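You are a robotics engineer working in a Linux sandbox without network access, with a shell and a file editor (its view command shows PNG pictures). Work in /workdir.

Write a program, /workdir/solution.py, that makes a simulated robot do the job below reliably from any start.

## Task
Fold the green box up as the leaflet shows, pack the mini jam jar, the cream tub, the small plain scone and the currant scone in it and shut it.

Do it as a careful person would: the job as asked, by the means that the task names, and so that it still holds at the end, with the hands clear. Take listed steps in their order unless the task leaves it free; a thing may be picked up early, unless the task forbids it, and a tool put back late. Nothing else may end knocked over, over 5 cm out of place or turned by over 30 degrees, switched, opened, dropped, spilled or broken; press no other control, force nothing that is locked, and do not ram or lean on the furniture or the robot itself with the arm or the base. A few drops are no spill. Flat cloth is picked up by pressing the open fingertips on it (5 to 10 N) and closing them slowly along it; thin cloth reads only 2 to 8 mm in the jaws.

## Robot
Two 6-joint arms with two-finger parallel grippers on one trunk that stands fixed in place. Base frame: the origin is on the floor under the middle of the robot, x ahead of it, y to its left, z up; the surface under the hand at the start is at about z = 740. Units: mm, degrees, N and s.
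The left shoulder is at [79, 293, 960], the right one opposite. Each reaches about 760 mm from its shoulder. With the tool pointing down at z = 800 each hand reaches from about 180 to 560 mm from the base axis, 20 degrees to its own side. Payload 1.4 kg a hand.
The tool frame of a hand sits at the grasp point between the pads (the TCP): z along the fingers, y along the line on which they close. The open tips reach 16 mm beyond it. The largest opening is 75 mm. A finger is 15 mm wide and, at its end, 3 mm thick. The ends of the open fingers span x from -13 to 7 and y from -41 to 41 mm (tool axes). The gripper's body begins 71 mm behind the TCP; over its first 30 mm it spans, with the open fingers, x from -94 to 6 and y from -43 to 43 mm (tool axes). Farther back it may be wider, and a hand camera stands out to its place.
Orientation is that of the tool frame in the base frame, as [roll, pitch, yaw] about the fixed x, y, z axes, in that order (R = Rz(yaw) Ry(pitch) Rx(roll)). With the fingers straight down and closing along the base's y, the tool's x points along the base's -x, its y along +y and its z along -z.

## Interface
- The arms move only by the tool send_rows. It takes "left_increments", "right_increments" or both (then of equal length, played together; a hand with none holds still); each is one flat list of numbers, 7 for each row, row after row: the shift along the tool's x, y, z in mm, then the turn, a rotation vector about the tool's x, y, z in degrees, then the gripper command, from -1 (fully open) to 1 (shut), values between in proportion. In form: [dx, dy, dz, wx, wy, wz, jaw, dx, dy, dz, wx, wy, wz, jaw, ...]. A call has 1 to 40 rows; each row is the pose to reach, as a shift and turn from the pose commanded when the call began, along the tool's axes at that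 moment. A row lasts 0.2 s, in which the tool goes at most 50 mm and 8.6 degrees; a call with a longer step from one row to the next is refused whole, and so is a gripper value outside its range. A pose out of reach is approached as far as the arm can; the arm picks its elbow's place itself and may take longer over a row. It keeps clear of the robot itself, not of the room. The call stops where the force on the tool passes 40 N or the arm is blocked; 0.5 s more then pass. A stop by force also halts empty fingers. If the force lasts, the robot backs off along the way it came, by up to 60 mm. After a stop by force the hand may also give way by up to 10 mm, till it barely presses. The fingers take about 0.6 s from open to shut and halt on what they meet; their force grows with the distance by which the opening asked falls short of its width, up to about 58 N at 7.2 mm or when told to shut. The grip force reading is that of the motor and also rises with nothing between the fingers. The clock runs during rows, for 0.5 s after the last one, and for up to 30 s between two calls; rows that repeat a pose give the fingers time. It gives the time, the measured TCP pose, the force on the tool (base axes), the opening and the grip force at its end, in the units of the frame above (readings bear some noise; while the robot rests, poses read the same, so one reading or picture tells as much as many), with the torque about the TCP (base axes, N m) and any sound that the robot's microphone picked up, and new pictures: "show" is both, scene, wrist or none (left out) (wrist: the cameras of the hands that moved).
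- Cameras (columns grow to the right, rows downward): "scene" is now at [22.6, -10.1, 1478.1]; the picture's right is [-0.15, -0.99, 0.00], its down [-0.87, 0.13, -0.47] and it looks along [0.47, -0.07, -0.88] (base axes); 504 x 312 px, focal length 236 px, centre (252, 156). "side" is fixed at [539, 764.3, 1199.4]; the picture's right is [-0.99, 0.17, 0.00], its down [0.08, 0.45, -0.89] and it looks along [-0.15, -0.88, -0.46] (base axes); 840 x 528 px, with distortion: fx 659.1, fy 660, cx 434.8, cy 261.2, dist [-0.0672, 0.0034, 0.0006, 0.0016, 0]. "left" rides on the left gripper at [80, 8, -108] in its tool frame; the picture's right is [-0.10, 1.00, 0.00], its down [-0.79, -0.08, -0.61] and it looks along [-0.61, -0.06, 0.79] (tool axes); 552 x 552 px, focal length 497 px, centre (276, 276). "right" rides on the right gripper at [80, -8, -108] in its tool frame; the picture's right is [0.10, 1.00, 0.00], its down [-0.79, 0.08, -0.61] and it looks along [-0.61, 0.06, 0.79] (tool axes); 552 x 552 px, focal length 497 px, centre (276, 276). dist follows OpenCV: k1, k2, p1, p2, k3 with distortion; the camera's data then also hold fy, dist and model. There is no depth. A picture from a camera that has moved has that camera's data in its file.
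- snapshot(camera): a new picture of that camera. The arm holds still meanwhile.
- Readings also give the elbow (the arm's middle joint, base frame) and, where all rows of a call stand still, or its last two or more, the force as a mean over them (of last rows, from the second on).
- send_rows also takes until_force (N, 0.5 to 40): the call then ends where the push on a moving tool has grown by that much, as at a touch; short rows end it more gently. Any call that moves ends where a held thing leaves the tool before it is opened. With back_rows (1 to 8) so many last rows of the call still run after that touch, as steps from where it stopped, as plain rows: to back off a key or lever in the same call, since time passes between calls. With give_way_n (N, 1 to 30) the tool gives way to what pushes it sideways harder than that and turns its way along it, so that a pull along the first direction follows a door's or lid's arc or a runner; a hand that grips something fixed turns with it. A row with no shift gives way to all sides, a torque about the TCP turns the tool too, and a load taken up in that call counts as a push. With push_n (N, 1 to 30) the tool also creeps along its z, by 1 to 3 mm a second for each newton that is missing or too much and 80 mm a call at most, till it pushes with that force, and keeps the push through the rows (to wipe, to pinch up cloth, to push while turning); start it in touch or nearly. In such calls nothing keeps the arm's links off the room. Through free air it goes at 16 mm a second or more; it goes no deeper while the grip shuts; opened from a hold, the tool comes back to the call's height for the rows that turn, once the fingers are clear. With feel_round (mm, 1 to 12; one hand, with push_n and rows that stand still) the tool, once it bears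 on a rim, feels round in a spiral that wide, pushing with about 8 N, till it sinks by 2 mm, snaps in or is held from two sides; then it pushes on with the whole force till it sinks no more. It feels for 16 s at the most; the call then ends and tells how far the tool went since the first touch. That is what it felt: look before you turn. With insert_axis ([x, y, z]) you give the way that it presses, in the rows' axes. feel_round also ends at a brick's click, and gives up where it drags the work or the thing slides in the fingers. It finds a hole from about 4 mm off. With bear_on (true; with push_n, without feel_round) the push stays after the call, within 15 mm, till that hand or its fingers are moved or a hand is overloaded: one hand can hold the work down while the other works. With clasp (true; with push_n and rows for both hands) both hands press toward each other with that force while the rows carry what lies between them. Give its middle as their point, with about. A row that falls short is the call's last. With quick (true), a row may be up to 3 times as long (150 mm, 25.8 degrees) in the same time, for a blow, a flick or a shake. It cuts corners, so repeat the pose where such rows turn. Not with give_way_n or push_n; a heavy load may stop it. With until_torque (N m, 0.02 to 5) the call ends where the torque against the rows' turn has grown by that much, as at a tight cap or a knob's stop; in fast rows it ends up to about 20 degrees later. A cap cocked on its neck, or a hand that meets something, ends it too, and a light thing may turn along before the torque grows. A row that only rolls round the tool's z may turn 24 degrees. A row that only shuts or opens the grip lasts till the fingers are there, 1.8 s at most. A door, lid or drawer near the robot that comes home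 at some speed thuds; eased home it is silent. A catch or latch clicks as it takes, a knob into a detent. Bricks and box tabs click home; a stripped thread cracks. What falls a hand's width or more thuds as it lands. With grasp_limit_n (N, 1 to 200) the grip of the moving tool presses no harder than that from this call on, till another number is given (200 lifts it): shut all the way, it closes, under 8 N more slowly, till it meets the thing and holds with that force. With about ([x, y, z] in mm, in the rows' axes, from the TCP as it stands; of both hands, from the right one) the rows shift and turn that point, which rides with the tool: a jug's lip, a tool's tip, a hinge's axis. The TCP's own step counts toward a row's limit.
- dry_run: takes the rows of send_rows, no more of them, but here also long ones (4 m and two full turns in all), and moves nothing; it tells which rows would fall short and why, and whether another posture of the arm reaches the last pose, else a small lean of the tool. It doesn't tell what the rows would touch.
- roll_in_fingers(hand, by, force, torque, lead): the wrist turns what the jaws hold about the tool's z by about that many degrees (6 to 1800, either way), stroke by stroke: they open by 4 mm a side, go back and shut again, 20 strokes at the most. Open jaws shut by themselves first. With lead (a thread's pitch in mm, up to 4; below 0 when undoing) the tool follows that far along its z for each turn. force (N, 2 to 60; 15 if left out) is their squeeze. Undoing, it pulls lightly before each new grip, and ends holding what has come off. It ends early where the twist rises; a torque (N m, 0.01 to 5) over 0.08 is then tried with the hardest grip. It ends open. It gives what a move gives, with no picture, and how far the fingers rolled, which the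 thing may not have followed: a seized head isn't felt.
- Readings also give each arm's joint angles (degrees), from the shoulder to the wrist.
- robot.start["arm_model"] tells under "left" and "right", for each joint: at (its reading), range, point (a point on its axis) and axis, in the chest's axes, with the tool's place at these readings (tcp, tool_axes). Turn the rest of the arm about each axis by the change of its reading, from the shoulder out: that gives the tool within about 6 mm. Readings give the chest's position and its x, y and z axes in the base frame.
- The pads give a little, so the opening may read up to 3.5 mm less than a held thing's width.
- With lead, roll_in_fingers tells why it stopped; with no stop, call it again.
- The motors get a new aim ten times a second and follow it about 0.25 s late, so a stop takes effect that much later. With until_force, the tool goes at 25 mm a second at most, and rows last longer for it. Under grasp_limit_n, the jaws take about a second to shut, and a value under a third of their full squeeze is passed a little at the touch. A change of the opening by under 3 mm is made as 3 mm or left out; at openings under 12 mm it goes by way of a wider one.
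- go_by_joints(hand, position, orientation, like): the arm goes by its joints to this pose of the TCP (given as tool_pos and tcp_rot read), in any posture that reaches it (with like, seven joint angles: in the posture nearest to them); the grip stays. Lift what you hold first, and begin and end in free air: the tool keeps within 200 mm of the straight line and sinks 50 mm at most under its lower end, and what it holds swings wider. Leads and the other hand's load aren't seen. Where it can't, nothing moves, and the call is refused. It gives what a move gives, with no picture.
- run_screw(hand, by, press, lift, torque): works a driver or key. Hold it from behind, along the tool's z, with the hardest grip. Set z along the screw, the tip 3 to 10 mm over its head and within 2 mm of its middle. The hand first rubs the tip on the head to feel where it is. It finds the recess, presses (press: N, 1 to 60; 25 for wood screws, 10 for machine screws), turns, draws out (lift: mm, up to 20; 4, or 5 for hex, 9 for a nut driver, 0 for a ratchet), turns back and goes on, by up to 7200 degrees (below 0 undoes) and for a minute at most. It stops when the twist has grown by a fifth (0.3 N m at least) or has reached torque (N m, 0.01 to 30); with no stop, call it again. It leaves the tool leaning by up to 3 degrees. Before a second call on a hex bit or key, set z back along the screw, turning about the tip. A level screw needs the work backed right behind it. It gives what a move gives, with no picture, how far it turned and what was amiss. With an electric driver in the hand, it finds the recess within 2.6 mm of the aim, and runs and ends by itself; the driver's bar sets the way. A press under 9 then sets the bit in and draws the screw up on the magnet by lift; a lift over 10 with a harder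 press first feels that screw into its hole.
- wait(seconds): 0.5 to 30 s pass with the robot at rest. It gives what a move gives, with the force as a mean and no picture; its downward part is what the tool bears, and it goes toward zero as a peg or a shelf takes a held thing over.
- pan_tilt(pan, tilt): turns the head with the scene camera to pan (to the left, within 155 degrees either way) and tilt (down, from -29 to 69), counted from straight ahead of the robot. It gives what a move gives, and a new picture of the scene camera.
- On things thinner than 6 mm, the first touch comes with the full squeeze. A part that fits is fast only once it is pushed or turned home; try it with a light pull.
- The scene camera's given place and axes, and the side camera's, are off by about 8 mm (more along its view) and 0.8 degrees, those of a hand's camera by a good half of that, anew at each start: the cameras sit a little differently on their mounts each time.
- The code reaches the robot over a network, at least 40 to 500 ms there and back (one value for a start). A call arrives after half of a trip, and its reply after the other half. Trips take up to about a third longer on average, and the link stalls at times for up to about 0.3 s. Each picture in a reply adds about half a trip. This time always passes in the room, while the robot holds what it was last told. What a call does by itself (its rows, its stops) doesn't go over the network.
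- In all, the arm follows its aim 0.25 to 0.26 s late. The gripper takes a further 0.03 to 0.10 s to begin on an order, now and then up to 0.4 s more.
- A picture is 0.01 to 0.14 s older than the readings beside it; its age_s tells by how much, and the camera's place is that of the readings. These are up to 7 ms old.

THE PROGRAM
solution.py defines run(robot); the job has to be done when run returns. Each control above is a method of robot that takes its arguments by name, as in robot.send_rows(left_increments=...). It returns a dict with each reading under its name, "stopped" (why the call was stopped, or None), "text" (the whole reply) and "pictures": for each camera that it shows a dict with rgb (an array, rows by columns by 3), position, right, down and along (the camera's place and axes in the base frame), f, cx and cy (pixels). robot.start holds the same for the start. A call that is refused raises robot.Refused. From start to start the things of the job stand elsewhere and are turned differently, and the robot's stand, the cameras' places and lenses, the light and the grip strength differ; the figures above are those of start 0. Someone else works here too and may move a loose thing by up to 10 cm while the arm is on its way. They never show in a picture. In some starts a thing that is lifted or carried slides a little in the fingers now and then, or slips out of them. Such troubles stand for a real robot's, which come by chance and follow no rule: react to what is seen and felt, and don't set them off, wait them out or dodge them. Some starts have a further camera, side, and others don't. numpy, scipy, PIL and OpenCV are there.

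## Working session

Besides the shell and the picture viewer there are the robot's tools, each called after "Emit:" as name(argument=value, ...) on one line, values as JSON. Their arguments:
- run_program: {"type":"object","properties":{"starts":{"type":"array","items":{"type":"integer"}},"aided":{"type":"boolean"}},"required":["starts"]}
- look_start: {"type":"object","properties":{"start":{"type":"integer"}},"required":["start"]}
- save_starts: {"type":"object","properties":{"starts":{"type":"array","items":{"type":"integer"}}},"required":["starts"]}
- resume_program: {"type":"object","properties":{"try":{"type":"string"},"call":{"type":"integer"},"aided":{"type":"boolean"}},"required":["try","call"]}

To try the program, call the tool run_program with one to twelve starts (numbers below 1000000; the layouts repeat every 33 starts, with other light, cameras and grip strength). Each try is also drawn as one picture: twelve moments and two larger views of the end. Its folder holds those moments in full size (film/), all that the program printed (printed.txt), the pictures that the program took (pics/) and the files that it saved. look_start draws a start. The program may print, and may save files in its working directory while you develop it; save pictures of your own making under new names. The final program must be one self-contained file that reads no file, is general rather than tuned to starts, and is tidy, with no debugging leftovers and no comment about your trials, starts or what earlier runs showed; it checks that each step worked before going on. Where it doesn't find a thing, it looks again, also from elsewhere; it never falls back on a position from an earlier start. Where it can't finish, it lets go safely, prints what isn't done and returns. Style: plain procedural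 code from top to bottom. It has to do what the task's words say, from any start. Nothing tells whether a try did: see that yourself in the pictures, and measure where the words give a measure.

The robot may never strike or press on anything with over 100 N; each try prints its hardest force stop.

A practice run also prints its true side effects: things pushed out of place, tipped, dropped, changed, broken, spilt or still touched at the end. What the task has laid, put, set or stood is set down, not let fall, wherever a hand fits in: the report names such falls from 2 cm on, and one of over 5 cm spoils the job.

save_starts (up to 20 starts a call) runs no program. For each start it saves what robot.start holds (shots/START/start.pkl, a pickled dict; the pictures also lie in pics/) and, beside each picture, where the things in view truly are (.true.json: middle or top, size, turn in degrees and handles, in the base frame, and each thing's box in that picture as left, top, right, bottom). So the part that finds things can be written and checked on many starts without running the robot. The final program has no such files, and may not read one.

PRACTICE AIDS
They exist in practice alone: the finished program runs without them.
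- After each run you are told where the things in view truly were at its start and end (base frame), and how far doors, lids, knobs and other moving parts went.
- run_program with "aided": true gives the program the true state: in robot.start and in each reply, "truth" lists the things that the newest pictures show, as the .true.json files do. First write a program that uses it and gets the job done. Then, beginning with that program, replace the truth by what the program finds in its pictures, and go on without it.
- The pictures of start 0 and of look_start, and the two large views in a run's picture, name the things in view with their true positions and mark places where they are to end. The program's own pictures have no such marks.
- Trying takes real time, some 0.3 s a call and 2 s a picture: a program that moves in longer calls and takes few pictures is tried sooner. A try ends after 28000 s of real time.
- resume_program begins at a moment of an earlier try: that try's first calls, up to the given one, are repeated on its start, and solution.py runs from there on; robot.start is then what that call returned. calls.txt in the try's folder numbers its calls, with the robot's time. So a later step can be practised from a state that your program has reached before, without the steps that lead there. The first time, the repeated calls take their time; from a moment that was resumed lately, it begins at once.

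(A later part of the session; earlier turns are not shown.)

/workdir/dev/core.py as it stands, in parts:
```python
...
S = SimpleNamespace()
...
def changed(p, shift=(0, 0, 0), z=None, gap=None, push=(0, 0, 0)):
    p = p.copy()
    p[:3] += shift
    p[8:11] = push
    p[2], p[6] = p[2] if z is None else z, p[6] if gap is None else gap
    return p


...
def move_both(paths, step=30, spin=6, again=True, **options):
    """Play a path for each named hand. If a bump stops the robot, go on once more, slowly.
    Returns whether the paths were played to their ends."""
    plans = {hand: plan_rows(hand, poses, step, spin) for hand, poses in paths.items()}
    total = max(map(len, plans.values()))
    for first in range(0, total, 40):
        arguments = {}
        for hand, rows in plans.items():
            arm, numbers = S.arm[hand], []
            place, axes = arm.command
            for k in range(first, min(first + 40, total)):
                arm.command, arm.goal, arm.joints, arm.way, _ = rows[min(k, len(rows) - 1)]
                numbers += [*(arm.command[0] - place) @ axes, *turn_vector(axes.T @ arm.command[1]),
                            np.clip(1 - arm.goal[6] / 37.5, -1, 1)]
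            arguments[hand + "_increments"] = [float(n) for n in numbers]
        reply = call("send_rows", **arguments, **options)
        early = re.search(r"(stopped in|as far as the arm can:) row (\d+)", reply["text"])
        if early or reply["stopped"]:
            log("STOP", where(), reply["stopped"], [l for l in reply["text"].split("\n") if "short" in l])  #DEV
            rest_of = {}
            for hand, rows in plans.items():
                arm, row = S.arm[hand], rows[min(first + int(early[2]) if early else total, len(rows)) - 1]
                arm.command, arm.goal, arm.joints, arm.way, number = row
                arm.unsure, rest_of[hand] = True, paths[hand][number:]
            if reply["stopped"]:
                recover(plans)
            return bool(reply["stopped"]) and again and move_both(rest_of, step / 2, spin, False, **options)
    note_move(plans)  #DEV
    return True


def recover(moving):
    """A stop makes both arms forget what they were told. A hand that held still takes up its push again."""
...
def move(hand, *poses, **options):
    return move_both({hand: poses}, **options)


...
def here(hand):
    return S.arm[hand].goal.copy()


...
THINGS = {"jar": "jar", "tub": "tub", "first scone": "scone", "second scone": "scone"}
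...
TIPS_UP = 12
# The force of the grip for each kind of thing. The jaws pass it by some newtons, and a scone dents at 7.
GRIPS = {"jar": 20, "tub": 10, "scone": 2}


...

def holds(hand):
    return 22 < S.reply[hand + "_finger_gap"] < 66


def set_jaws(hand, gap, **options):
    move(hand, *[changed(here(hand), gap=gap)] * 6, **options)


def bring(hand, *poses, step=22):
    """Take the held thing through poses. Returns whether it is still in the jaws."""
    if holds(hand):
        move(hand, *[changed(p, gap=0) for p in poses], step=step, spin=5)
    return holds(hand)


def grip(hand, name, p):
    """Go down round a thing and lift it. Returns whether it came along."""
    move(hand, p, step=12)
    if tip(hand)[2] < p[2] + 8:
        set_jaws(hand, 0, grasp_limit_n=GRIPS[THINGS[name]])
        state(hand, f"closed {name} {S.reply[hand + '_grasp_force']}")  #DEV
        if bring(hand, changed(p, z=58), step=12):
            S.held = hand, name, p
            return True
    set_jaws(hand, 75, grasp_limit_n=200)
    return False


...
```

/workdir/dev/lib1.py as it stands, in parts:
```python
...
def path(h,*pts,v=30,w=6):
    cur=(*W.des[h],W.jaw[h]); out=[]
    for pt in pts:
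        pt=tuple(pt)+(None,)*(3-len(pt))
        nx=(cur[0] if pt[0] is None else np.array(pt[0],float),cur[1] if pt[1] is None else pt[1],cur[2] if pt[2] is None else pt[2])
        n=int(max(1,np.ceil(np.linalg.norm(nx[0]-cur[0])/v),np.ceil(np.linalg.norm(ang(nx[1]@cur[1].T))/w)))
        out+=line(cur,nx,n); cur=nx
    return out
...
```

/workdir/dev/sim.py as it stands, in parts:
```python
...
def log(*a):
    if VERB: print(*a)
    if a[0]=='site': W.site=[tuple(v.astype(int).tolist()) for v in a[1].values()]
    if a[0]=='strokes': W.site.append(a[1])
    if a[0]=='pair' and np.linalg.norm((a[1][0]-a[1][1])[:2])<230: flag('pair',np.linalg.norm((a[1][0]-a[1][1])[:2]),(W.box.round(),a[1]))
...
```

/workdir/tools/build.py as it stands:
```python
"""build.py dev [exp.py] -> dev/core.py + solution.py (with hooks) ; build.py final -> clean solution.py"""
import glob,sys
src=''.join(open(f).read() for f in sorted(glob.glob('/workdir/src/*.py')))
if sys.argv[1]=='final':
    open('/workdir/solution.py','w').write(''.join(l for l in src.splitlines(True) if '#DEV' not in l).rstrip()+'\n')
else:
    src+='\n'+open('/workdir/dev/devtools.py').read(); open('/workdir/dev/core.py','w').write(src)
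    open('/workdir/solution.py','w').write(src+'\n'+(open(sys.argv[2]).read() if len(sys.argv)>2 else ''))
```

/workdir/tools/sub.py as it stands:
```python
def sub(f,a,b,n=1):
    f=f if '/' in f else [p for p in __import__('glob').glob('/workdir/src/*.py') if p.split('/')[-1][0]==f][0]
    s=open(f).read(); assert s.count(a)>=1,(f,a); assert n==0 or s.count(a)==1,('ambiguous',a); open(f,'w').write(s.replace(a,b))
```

```bash
cd /workdir && cat tools/sub.py && cat tools/events.py && cat dev/sim.py && grep -h "left the tool" runs/1{02,07,15}_*/log.txt | cut -c1-200 | head -40; grep -n "def make_arm" -A16 src/b_model.py
```

```text
def sub(f,a,b,n=1):
    f=f if '/' in f else [p for p in __import__('glob').glob('/workdir/src/*.py') if p.split('/')[-1][0]==f][0]
    s=open(f).read(); assert s.count(a)>=1,(f,a); assert n==0 or s.count(a)==1,('ambiguous',a); open(f,'w').write(s.replace(a,b))
import sys,glob,re,numpy as np
for pat in sys.argv[1:]:
  for f in sorted(glob.glob(f'/workdir/runs/{pat}_*/log.txt')):
    out=[]
    for l in open(f):
        n=l.split()[0] if l.split() else ''
        if ' aligned ' in l:
            v=np.array(re.search(r'\[([^\]]*)\]',l)[1].split(),float)
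            if np.hypot(*v[:2])>22 or abs(v[2])>7: out.append(f'{n} box{v.round().tolist()}')
        if ' close ' in l:
            m=re.search(r'close (.*?) \[(?:array\(\[([^\]]*)\]\))?',l)
            if not m[2]: out.append(f'{n} gone {m[1]}')
            elif np.linalg.norm(np.array(m[2].split(','),float))>14: out.append(f'{n} off {m[1]} {m[2]}')
        if ' STOP ' in l: out.append(f'{n} STOP {l.split()[2]} '+('slip' if 'left the tool' in l else 'force' if '40 N' in l else 'blocked' if 'blocked' in l else 'short'))
        if 'FAILED' in l: out.append(l.strip()[:120])
        if ' filled ' in l and float(l.split()[-1])<.8: out.append(l.strip()[:18])
    print(f.split('/')[-2],'; '.join(out))
"""kinematic stand-in: sim.py [ready|all] layouts... ; oracle vision, checks clearances of every row"""
import sys; sys.path.insert(0,'/workdir/dev')
import pickle,types,traceback,os,time
os.environ['OMP_NUM_THREADS']=os.environ['OPENBLAS_NUM_THREADS']='1'
import numpy as np, core as C, world
from core import *
L=pickle.load(open('/workdir/dev/layouts.pkl','rb'))
MAPS=pickle.load(open('/workdir/dev/maps.pkl','rb')); LEAF=pickle.load(open('/workdir/dev/leaf.pkl','rb'))
EYE=np.array([10,22,738.]); W=types.SimpleNamespace(); VERB=os.environ.get('V')
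SKIP={'where','bend','plan_rows','move','move_both','<dictcomp>','<listcomp>','<genexpr>','plan','flag','check','nearest_joints','note_bend','<lambda>'}
def where():
    f=[f.name for f in traceback.extract_stack() if f.name not in SKIP]; return '/'.join(f[-2:])
def flag(kind,v,extra=''):
    k=(kind,where())
    if k not in W.flags or v<W.flags[k][0]: W.flags[k]=(round(v),extra)
def leaf_gap(P): return np.minimum(easel(P,W.leaf),easel(P,np.array([W.stand[0]-505,W.stand[1]+165,0.])))
def easel(P,q):
    l=np.c_[turned(P[:,:2]-q[:2],-q[2]),P[:,2]]; f=np.c_[l[:,0],l[:,1]*sin(32.5)+l[:,2]*cos(32.5),l[:,1]*cos(32.5)-l[:,2]*sin(32.5)]
    d=lambda p,hi: np.linalg.norm(np.maximum(np.maximum(-p,p-hi),0),axis=1)-np.maximum(np.minimum(p,hi-p)[:,:2].min(1),0)*(np.maximum(-p,p-hi)[:,2]<1)
    return np.minimum(d(l,np.array([420,190,3])),d(f,np.array([420,297,3])))
_map=C.map_room
def map_room(shot):
    _map(shot); S.__dict__.update(MAPS.get(W.k,{}))
def call(name,**kw):
    S.calls+=1; W.rows+=len(kw.get('left_increments',kw.get('right_increments',[])))//7
    for h in HANDS:
        g=S.arm[h].goal[6]
        if g<1 or (W.held[h] and g<45):
            near=[n for n,p in W.things.items() if np.linalg.norm(p-S.arm[h].goal[:2])<20 and S.arm[h].goal[2]<25]
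            if near and W.gap[h]>50: W.held[h]=near[0]
        else: W.held[h]=None
        if W.held[h]: W.things[W.held[h]]=S.arm[h].goal[:2].copy()
        W.gap[h]=g; S.reply[h+'_finger_gap']=45 if W.held[h] else max(g,2)
    S.reply['heard']='click'
    return dict(stopped=None,text='',pictures={'scene':None})
_plan=C.plan_rows
def plan(hand,poses,step,spin):
    rows=_plan(hand,poses,step,spin); o=OTHER[hand]; so=body_spheres(o,S.arm[o].joints,S.arm[o].goal[6]); w=where()
    both=w.endswith(('rest','drag')); cloud=panel_cloud(S.x)[::3] if w.endswith(('travel','rest','bring')) and crease('back')>5 else None
    for r in rows[::2]+rows[-1:]:
        p=r[1]; sp=body_spheres(hand,r[2],45 if W.held[hand] else p[6]); at=p[:6].round().tolist()
        if W.held[hand]: sp=np.r_[[[*p[:2],p[2]+9,24]],sp]
        v=platform_room(sp)
        if v<8: flag('platform',v,at)
        v=clear_arms(sp,so)
        if v<10 and not both: flag('arms',v,at)
        for n,(lo,hi) in W.boxes.items():
            v=(np.linalg.norm(np.maximum(np.maximum(lo-sp[:,:3],sp[:,:3]-hi),0),axis=1)-sp[:,3]).min()
            if v<(15 if n=='wall' else 6): flag(n.split()[0],v,(n,at))
        v=(leaf_gap(sp)-sp[:,3]).min()
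        if v<10: flag('leaflet',v,at)
        for n,q in W.things.items():
            if n==W.held[hand] or np.linalg.norm(q-p[:2])<30 and ('pick' in w or 'grip' in w or 'set_' in w or 'pack_next' in w): continue
            v=(np.hypot(np.maximum(np.linalg.norm(sp[:,:2]-q,axis=1)-25,0),np.maximum(sp[:,2]-42,0))-sp[:,3]).min()
            if v<3 and n not in S.packed: flag('thing',v,(n,q.round().tolist(),at))
        if cloud is not None and np.linalg.norm(p[:3]-poses[-1][:3])>25 and np.linalg.norm(p[:3]-S.arm[hand].goal[:3])>25:
            v=(np.linalg.norm(sp[:-7,None,:3]-cloud,axis=2)-sp[:-7,3:]).min()
            if v<3: flag('card',v,(to_box(p[:3]).round().tolist()))
    if crease('back')>5 or crease('right back ear')>50:
        c=panel_cloud(S.x); v=leaf_gap(c).min()
        if v<12: flag('box-leaflet',v,S.x[BOX].round().tolist())
    return rows
def bend(h,p,miss):
    b=np.linalg.norm(miss[3:6])/0.3
    if b>2 and not where().endswith(('travel','rest')) or b>25: flag('bend',-b,(h,p[:6].round().tolist()))
def plan_view(shot,places,z):
    w=world.wood(W.stand,EYE,places); return types.SimpleNamespace(wood=w,seen=np.ones_like(w),card=np.zeros_like(w),busy=np.zeros_like(w))
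def take(*a,**k): return types.SimpleNamespace(eye=EYE)
def locate_blank(): C.rest(); W.box[2]=wrap(W.box[2]); S.x[BOX]=W.box; return take()
def find_things(names): C.rest(); S.things.update({n:W.things[n]+W.rng.normal(0,3,2) for n in names})
_drag=C.drag
def drag(goal):
    _drag(goal); new=W.box+(goal-S.x[BOX])*W.rng.uniform(0.7,1.2,2)[[0,0,1]]+W.rng.normal(0,1,3)*(3,3,1); W.drags+=1
    for t in np.linspace(0,1,5):
        b=W.box+(new-W.box)*t; pts=turned(OUTLINE,b[2])+b[:2]
        for n,q in W.things.items():
            v=np.linalg.norm(pts-q,axis=1).min()-25
            if v<3: flag('blank-thing',v,n)
        v=leaf_gap(np.c_[pts,0*pts[:,0]+1.5]).min()
        if v<8 and t>0: flag('blank-leaflet',v,b.round().tolist())
        for n,(lo,hi) in W.boxes.items():
            v=np.linalg.norm(np.maximum(np.maximum(lo[:2]-pts,pts-hi[:2]),0),axis=1).min()
            if v<5 and t>0 and lo[2]==0: flag('blank-'+n.split()[0],v,b.round().tolist())

    W.box=new
_park=C.park
def park(name,barred): W.parks+=1; _park(name,barred)
def study(shots,scans=()):
    if crease('right back ear')==10: S.x[CREASE['right back ear']]=11
    return True
def log(*a):
    if VERB: print(*a)
    if a[0]=='site': W.site=[tuple(v.astype(int).tolist()) for v in a[1].values()]
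    if a[0]=='strokes': W.site.append(a[1])
    if a[0]=='pair' and np.linalg.norm((a[1][0]-a[1][1])[:2])<230: flag('pair',np.linalg.norm((a[1][0]-a[1][1])[:2]),(W.box.round(),a[1]))
C.__dict__.update(map_room=map_room,call=call,plan_rows=plan,note_bend=bend,plan_view=plan_view,take=take,locate_blank=locate_blank,find_things=find_things,spot_all=lambda s,p,names:(S.things.update({n:W.things[n]+W.rng.normal(0,3,2) for n in names}),[])[1],drag=drag,park=park,study=study,log=log,
    fit_box=lambda *c:True,fit_fingertips=lambda s:0,keep_truth=lambda *a:0,spot_closely=lambda h,n,*a:W.things[n].copy(),still_there=lambda *a:True,tip=lambda h:S.arm[h].goal[:3],state=lambda *a:0,peek=lambda *a:0,save=lambda n:0,note_move=lambda p:0,note_room=lambda *a:0,compare=lambda *a:0,
    filled=lambda slot:(C.rest(),True)[1],note_failure=lambda:0)
def start(k,seed=0):
    st=dict(pickle.load(open(f'/workdir/shots/{k%33}/start.pkl','rb'))); set_up(types.SimpleNamespace(start=st)); l=L[k%33]; W.rng=np.random.default_rng(k*100+seed)
    for h in HANDS: S.x[ARM[h]:ARM[h]+6]=W.rng.normal(0,1,6)*(.3,.3,.3,1.3,1.5,2.5)+(0,0,0,-2.5,0,0)
    W.stand,W.box,W.things=l['stand'],l['box'].astype(float),{n:p.astype(float) for n,p in l['things'].items()}
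    W.boxes={n:(np.array(a),np.array(b)) for n,(a,b) in world.boxes(W.stand).items() if 'leaf' not in n}; W.k=k%33; W.leaf=LEAF.get(k%33,np.array([200,640,0.])); W.flags={}; W.held=dict.fromkeys(HANDS); W.gap=dict.fromkeys(HANDS,75); W.drags=W.parks=W.rows=0; W.site=None
def show(k,err=''):
    print(k,'site',W.site,'drags',W.drags,'parks',W.parks,'rows',W.rows,'calls',S.calls,err)
    for (kind,w),(v,e) in W.flags.items(): print('   ',kind,w,v,str(e).replace('.0',''))
def one(k,mode):
    start(k); err=''
    try:
        C.get_ready()
        if mode=='all': C.fold_box(); C.pack(); C.shut()
    except Failed as e: err=f'FAILED {e} '+'/'.join(f.name for f in traceback.extract_tb(sys.exc_info()[2])[1:] if f.name not in SKIP)
    if VERB: print({n:p.round() for n,p in W.things.items()})
    show(k,err); sys.stdout.flush()
if __name__=='__main__':
    import multiprocessing as M
    ks=[int(a) for a in sys.argv[2:]] or range(33)
    with M.Pool(2) as P: P.starmap(one,[(k,sys.argv[1]) for k in ks],1)
#319 EXTRA {'stopped in row 1 (right hand)': 'the held thing left the tool; the commanded pose is now the measured one'}
#319 STOP carry/bring stopped in row 1 (right hand): the held thing left the tool; the commanded pose is now the measured one []
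#85 EXTRA {'stopped in row 6 (right hand)': 'the held thing left the tool; the commanded pose is now the measured one'}
#85 STOP carry/bring stopped in row 6 (right hand): the held thing left the tool; the commanded pose is now the measured one []
154:def make_arm(hand):
155-    model = S.reply["arm_model"][hand]
156-    chest = np.array(S.reply["chest position"]) - TABLE_ORIGIN
157-    axes = np.array(model["axis"])[JOINTS] @ TABLE_AXES.T
158-    points = (np.r_[np.array(model["point"])[JOINTS], [model["tcp"]]] + chest) @ TABLE_AXES.T
159-    limits = np.array(model["range"])[JOINTS]
160-    limits[2, 0] = STRAIGHTEST_ELBOW
161-    return SimpleNamespace(
162-        zero=np.array(model["at"])[JOINTS], limits=limits,
163-        axes=axes / np.linalg.norm(axes, axis=1)[:, None], links=np.diff(points, axis=0, prepend=0),
164-        tool=Rotation.from_matrix(TABLE_AXES @ np.array(model["tool_axes"]).T).as_matrix(),
165-        way=np.zeros(6), mount=None, sightings=[], mounted=False, unsure=False)
166-
167-
168-def chain(hand, joints, errors=np.zeros(32)):
169-    """The tool's place and axes at these joint angles, and each joint's point, axis and frame."""
170-    arm = S.arm[hand]
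```

```bash
cd /workdir && grep -l "left the tool" runs/*/log.txt | tail -20; for f in $(grep -l "left the tool" runs/{09[0-9],1??}_*/log.txt); do echo $f; grep -B4 -A3 "STOP.*left the tool" $f | cut -c1-170 | head -12; done 2>/dev/null | head -120
```

```text
runs/053_start2/log.txt
runs/077_start2/log.txt
runs/092_start353/log.txt
runs/093_start340/log.txt
runs/093_start342/log.txt
runs/099_start408/log.txt
runs/102_start664/log.txt
runs/112_start683/log.txt
runs/115_start689/log.txt
runs/116_start683/log.txt
runs/092_start353/log.txt
#291 aligned [-1.5  4.5  0.7] []
#291 CMP  [-32.2 386.8   0.7] d[-7.2 -1.2  0.7] Fr=89? Ba=88 lOu=41? lFrEa=93? lBaEa=89? rOu=42/40 rFrEa=92 rBaEa=88/89
#291 SAVED up
#300 EXTRA {'stopped in row 3 (left hand)': 'the held thing left the tool; the commanded pose is now the measured one'}
#300 STOP lock_sides/roll_side stopped in row 3 (left hand): the held thing left the tool; the commanded pose is now the measured one []
#301 EXTRA {'stopped in row 4 (left hand)': 'the held thing left the tool; the commanded pose is now the measured one'}
#301 STOP lock_sides/seat_side stopped in row 4 (left hand): the held thing left the tool; the commanded pose is now the measured one []
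#303 pinched l tip [-82.1  29.3  40.1] err [17.2 19.5 23.1] F [-0.2 -4.3 14.3] gap 25.7 
#304 12 l tip [-82.3  28.3  32.7] err [16.9 18.5 18.7] F [-1.1 -5.  19.8] gap 25.5 
#305 17 l tip [-82.3  27.7  27. ] err [17.  17.9 13. ] F [ 0.  -1.1 17.8] gap 25.4 
runs/093_start340/log.txt
#356 close second scone [array([-6.9,  3.7])] [array([-684.2,  348.1])]
#358 close second scone [array([-1.4, -0.9])] [array([-685.6,  347.2])]
#360 closed second scone l tip [-662.   -41.8    9.5] err [-3.4 -7.2 -2.5] F [ 1.7 -1.5  2.1] gap 44.8 
#361 EXTRA {'stopped in row 4 (left hand)': 'the held thing left the tool; the commanded pose is now the measured one'}
#361 STOP pack_next/pick stopped in row 4 (left hand): the held thing left the tool; the commanded pose is now the measured one []
#367 spotted {'second scone': array([-677.,  341.])} []
#367 grasp second scone 2.5 left 53 24
#370 close second scone [array([-7.1,  3.9])] [array([-683.6,  344.5])]
runs/093_start342/log.txt
#441 (array([-0.1,  1.4, -2.5]), array([-0.1, -2. , -0.4])) r tip [ 34.3  -6.6 178.3] err [-1.6  9.3  9.7] F [-0.8  3.8  6.5] gap 41.1 
#442 (array([-0.1,  1.4, -2.5]), array([-0.3, -2.4, -1.6])) r tip [ 33.8  -6.8 178.2] err [-2.   9.   9.6] F [ 4.2 -0.8  7.4] gap 41.1 
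#443 (array([-0.1,  1.4, -2.5]), array([-0.6, -2.8, -2.8])) r tip [ 33.8  -7.3 177.9] err [-2.   8.5  9.3] F [2.3 0.3 8.3] gap 41.3 
#444 EXTRA {'stopped in row 2 (right hand)': 'the held thing left the tool; the commanded pose is now the measured one'}
#444 STOP enter_tuck/steer stopped in row 2 (right hand): the held thing left the tool; the commanded pose is now the measured one []
#446 (array([-0.2,  1.8, -2.6]), array([-0.8, -3.1, -3.9])) r tip [ 32.1 -11.6 175. ] err [-3.7  9.4 15.8] F [ 3.  -0.2 14.5] gap 39.4 
#447 (array([-0.2,  1.8, -2.6]), array([-1.1, -3.2, -4. ])) r tip [ 32.1 -11.7 174.8] err [-3.7  9.3 15.7] F [ 3.8 -1.6 11.9] gap 39.4 
#448 (array([-0.2,  1.8, -2.6]), array([-1.4, -3.3, -4. ])) r tip [ 31.4 -11.7 175.2] err [-4.4  9.2 16. ] F [ 2.9  0.2 12.8] gap 39.4 
runs/099_start408/log.txt
#315 close jar [array([3.8, 2.3])] [array([440.1, 340.2])]
#317 close jar [array([0.9, 3.9])] [array([441. , 344.1])]
#319 closed jar r tip [425.8 -46.6   9.7] err [-1.5 -3.6 -2.3] F [-0.5  0.8  0.6] gap 42.2 
#320 EXTRA {'stopped in row 4 (right hand)': 'the held thing left the tool; the commanded pose is now the measured one'}
#320 STOP pack_next/pick stopped in row 4 (right hand): the held thing left the tool; the commanded pose is now the measured one []
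#326 spotted {'jar': array([436., 336.])} []
#326 grasp jar 3.0 right -26 44
#328 close jar [array([3.2, 2. ])] [array([439.2, 338.4])]
runs/102_start664/log.txt
#313 close jar [array([1.5, 3.1])] [array([416.8, 376.5])]
#315 there jar 0.87 0.87
#317 closed jar r tip [423.6   0.6  10. ] err [-0.4 -0.2 -2. ] F [-0.4  0.   0.9] gap 42.1 
#319 EXTRA {'stopped in row 1 (right hand)': 'the held thing left the tool; the commanded pose is now the measured one'}
#319 STOP carry/bring stopped in row 1 (right hand): the held thing left the tool; the commanded pose is now the measured one []
#320 put jar r tip [235.2 -19.5  64.4] err [ 0.2  0.3 -1.6] F [ 0.7 -1.6  1.3] gap 0.0 
#326 aligned [3.  1.5 2. ] []
#326 CMP  [ -5.4 383.9  -0.3] d[ 6.6  7.9 -0.3] Fr=88? Ba=90? lOu=89? lTo=90? lIn=90? lFrEa=90? lBaEa=90? rOu=89? rTo=90? rIn=90? rFrEa=90? rBaEa=90?
runs/112_start683/log.txt
#41 plain 200 ['43.9/1.1', '39.8/4.0', '39.8/3.9', '39.8/4.1', '39.8/4.5', '39.8/4.0'] [(620, 322)]
#47 EXTRA {'stopped in row 7 (left hand)': 'the held thing left the tool; the commanded pose is now the measured one'}
#47 STOP <module>/run stopped in row 7 (left hand): the held thing left the tool; the commanded pose is now the measured one []
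#49 EXTRA {'stopped in row 3 (left hand)': 'the held thing left the tool; the commanded pose is now the measured one'}
#49 STOP <module>/run stopped in row 3 (left hand): the held thing left the tool; the commanded pose is now the measured one []
#54 plain 5 ['42.7/1.8', '41.5/0.1', '41.3/0.1', '41.3/0.0', '41.3/0.1', '41.5/1.4'] [[620.0, 320.0, 761.0]]
#61 EXTRA {'stopped in row 3 (left hand)': 'the held thing left the tool; the commanded pose is now the measured one'}
#61 STOP <module>/run stopped in row 3 (left hand): the held thing left the tool; the commanded pose is now the measured one []
#66 plain 200 ['44.4/0.7', '39.6/1.0', '39.6/1.7', '39.6/0.8', '39.6/1.2', '39.6/1.3'] [[639.0, 319.0, 761.0]]
#77 plain 5 ['42.7/0.2', '39.8/0.9', '39.8/0.6', '39.8/1.2', '39.8/0.8', '39.8/1.4'] [[637.0, 319.0, 761.0]]
#84 EXTRA {'stopped in row 3 (left hand)': 'the held thing left the tool; the commanded pose is now the measured one'}
#84 STOP <module>/run stopped in row 3 (left hand): the held thing left the tool; the commanded pose is now the measured one []
runs/115_start689/log.txt
#81 there tub 0.73 0.73
#83 closed tub 10.7 r tip [ -81.5 -275.5   10.9] err [-0.2 -0.9 -1.1] F [ 1.8 -1.7  1.4] gap 51.5 
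#84 park tub [428. 304.] 69.0 47
#85 EXTRA {'stopped in row 6 (right hand)': 'the held thing left the tool; the commanded pose is now the measured one'}
#85 STOP carry/bring stopped in row 6 (right hand): the held thing left the tool; the commanded pose is now the measured one []
#87 put tub 9.8 r tip [ 347.6 -538.9  101.4] err [-0.7  0.3  1.4] F [1.  2.1 0.3] gap 0.0 
#93 spotted {'tub': array([-71., 226.])} []
#93 grasp tub 7.2 right 136 47
runs/116_start683/log.txt
#107 grasp second scone 4.0 left 13 44
#109 close second scone [array([0.6, 1.1])] [array([-419.4,  561.1])]
#111 there second scone 0.66 0.68
#113 EXTRA {'stopped in row 6 (left hand)': 'the held thing left the tool; the commanded pose is now the measured one'}
#113 STOP grip/set_jaws stopped in row 6 (left hand): the held thing left the tool; the commanded pose is now the measured one []
#120 RES s 40.8/3.8 40.8/3.4 40.8/3.4 40.8/3.1 40.8/3.5 40.8/3.5 40.8/3.0
#122 grasp first scone 3.2 left -8 44
#124 close first scone [array([ 1.4, -1.3])] [array([-248.6,  398.7])]
#126 there first scone 0.62 0.68
#128 EXTRA {'stopped in row 6 (left hand)': 'the held thing left the tool; the commanded pose is now the measured one'}
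#128 STOP grip/set_jaws stopped in row 6 (left hand): the held thing left the tool; the commanded pose is now the measured one []
#135 RES f 42.0/2.7 42.0/2.3 42.0/2.5 42.0/2.9 42.0/3.0 42.0/2.3 42.0/2.3
```

```bash
cd /workdir && cp -r src src_115 && python3 - <<'E'
import sys; sys.path.insert(0,'tools')
from sub import sub
sub('c','''    total = max(map(len, plans.values()))
''','''    total = max(map(len, plans.values()))
    S.to_go = dict.fromkeys(paths, ())
''')
sub('c','''            rest_of = {}
''','')
sub('c','''                arm.unsure, rest_of[hand] = True, paths[hand][number:]
            if reply["stopped"]:
                recover(plans)
            return bool(reply["stopped"]) and again and move_both(rest_of, step / 2, spin, False, **options)
''','''                arm.unsure, to_go[hand] = True, paths[hand][number:]
            if reply["stopped"]:
                recover(plans)
            S.to_go = to_go
            return bool(reply["stopped"]) and again and move_both(to_go, step / 2, spin, False, **options)
''')
sub('c','''    S.to_go = dict.fromkeys(paths, ())
''','''    to_go = {}
''')
sub('c','''    Returns whether the paths were played to their ends."""''','''    Returns whether the paths were played to their ends; if not, S.to_go has the rest of them."""''')
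sub('c','''    total = max(map(len, plans.values()))
    to_go = {}
''','''    total, to_go = max(map(len, plans.values())), {}
''')
sub('f','''# The force of the grip for each kind of thing. The jaws pass it by some newtons, and a scone dents at 7.
GRIPS = {"jar": 20, "tub": 10, "scone": 2}
''','''# For each kind of thing, the opening that the jaws go for and the force that they may use. They pass
# a small force by some newtons, and a scone dents at 7, so its grip is kept light by the opening.
GRIPS = {"jar": (0, 20), "tub": (0, 10), "scone": (41, 3)}
''')
sub('f','''def holds(hand):
    return 22 < S.reply[hand + "_finger_gap"] < 66


def set_jaws(hand, gap, **options):
    move(hand, *[changed(here(hand), gap=gap)] * 6, **options)


def bring(hand, *poses, step=22):
    """Take the held thing through poses. Returns whether it is still in the jaws."""
    if holds(hand):
        move(hand, *[changed(p, gap=0) for p in poses], step=step, spin=5)
    return holds(hand)
''','''def set_jaws(hand, gap, **options):
    move(hand, *[changed(here(hand), gap=gap)] * 6, **options)


def holds(hand):
    """Whether a thing is in the jaws. Half-shut ones that feel next to nothing shut gently to find out."""
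    if here(hand)[6] > 0 and S.reply[hand + "_grasp_force"] < 1.2:
        log("feel", S.reply[hand + "_finger_gap"], S.reply[hand + "_grasp_force"])  #DEV
        set_jaws(hand, 0, grasp_limit_n=2)
    return 22 < S.reply[hand + "_finger_gap"] < 66


def bring(hand, *poses, step=22):
    """Take the held thing through poses. Returns whether it is still in the jaws."""
    for _ in range(2):
        if not holds(hand) or move(hand, *[changed(p, gap=here(hand)[6]) for p in poses],
                                   step=step, spin=5, again=False):
            break
        poses = S.to_go[hand]
    return holds(hand)
''')
sub('f','''        set_jaws(hand, 0, grasp_limit_n=GRIPS[THINGS[name]])
''','''        gap, force = GRIPS[THINGS[name]]
        set_jaws(hand, gap, grasp_limit_n=force)
''')
sub('dev/sim.py','''        if g<1 or (W.held[h] and g<45):''','''        if g<45:''')
sub('dev/sim.py','''S.reply[h+'_finger_gap']=45 if W.held[h] else max(g,2)''','''S.reply[h+'_finger_gap']=45 if W.held[h] else max(g,2); S.reply[h+'_grasp_force']=3 if W.held[h] else 0''')
E
grep -n "here(hand)\[6\]\|holds(" src/*.py; cat tools/grips.py; cat tools/x.sh
```

```text
src/f_carry.py:241:def holds(hand):
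src/f_carry.py:243:    if here(hand)[6] > 0 and S.reply[hand + "_grasp_force"] < 1.2:
src/f_carry.py:252:        if not holds(hand) or move(hand, *[changed(p, gap=here(hand)[6]) for p in poses],
src/f_carry.py:256:    return holds(hand)
src/h_shut.py:27:        move(hand, changed(over, gap=here(hand)[6]), changed(beside, z=140), step=25)
src/h_shut.py:269:    p = changed(here(hand), gap=max(here(hand)[6], 35))
import sys,glob,re
for pat in sys.argv[1:]:
  for f in sorted(glob.glob(f'/workdir/runs/{pat}_*/log.txt')):
    out=[]
    for l in open(f):
        m=re.search(r'(closed|put) (\w+) scone (\S+) .* gap (\S+)',l)
        if m: out.append((f'| {m[2][0]} ' if m[1]=='closed' else '>')+f'{m[4]}/{m[3]}')
        elif ' STOP ' in l and 'bring' in l: out.append('STOP')
    print(f.split('/')[-2],' '.join(out))
#!/bin/bash
# x.sh [exp.py] : build dev solution (src + dev hooks + optional experiment that redefines run)
cd /workdir; python3 tools/build.py dev $1
```

```bash
cd /workdir && tools/x.sh && timeout 500 python3 dev/sim.py all 2 9 2>&1 | cut -c1-160 | head -30
```

```text
2 site [(35, 388, 0), (35, 388, 0), (35, 400, 0), (35, 400, 0), [27, 58]] drags 1 parks 2 rows 2825 calls 298 
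    leaflet set_down/bring 3 [392, 618, 11, -9, -5, -32]
    leaflet set_down/set_jaws 3 [392, 618, 11, -9, -5, -32]
9 site [(40, 388, 0), (40, 388, 0), (40, 400, 0), (40, 400, 0), [27, 59]] drags 2 parks 3 rows 2952 calls 314 
```

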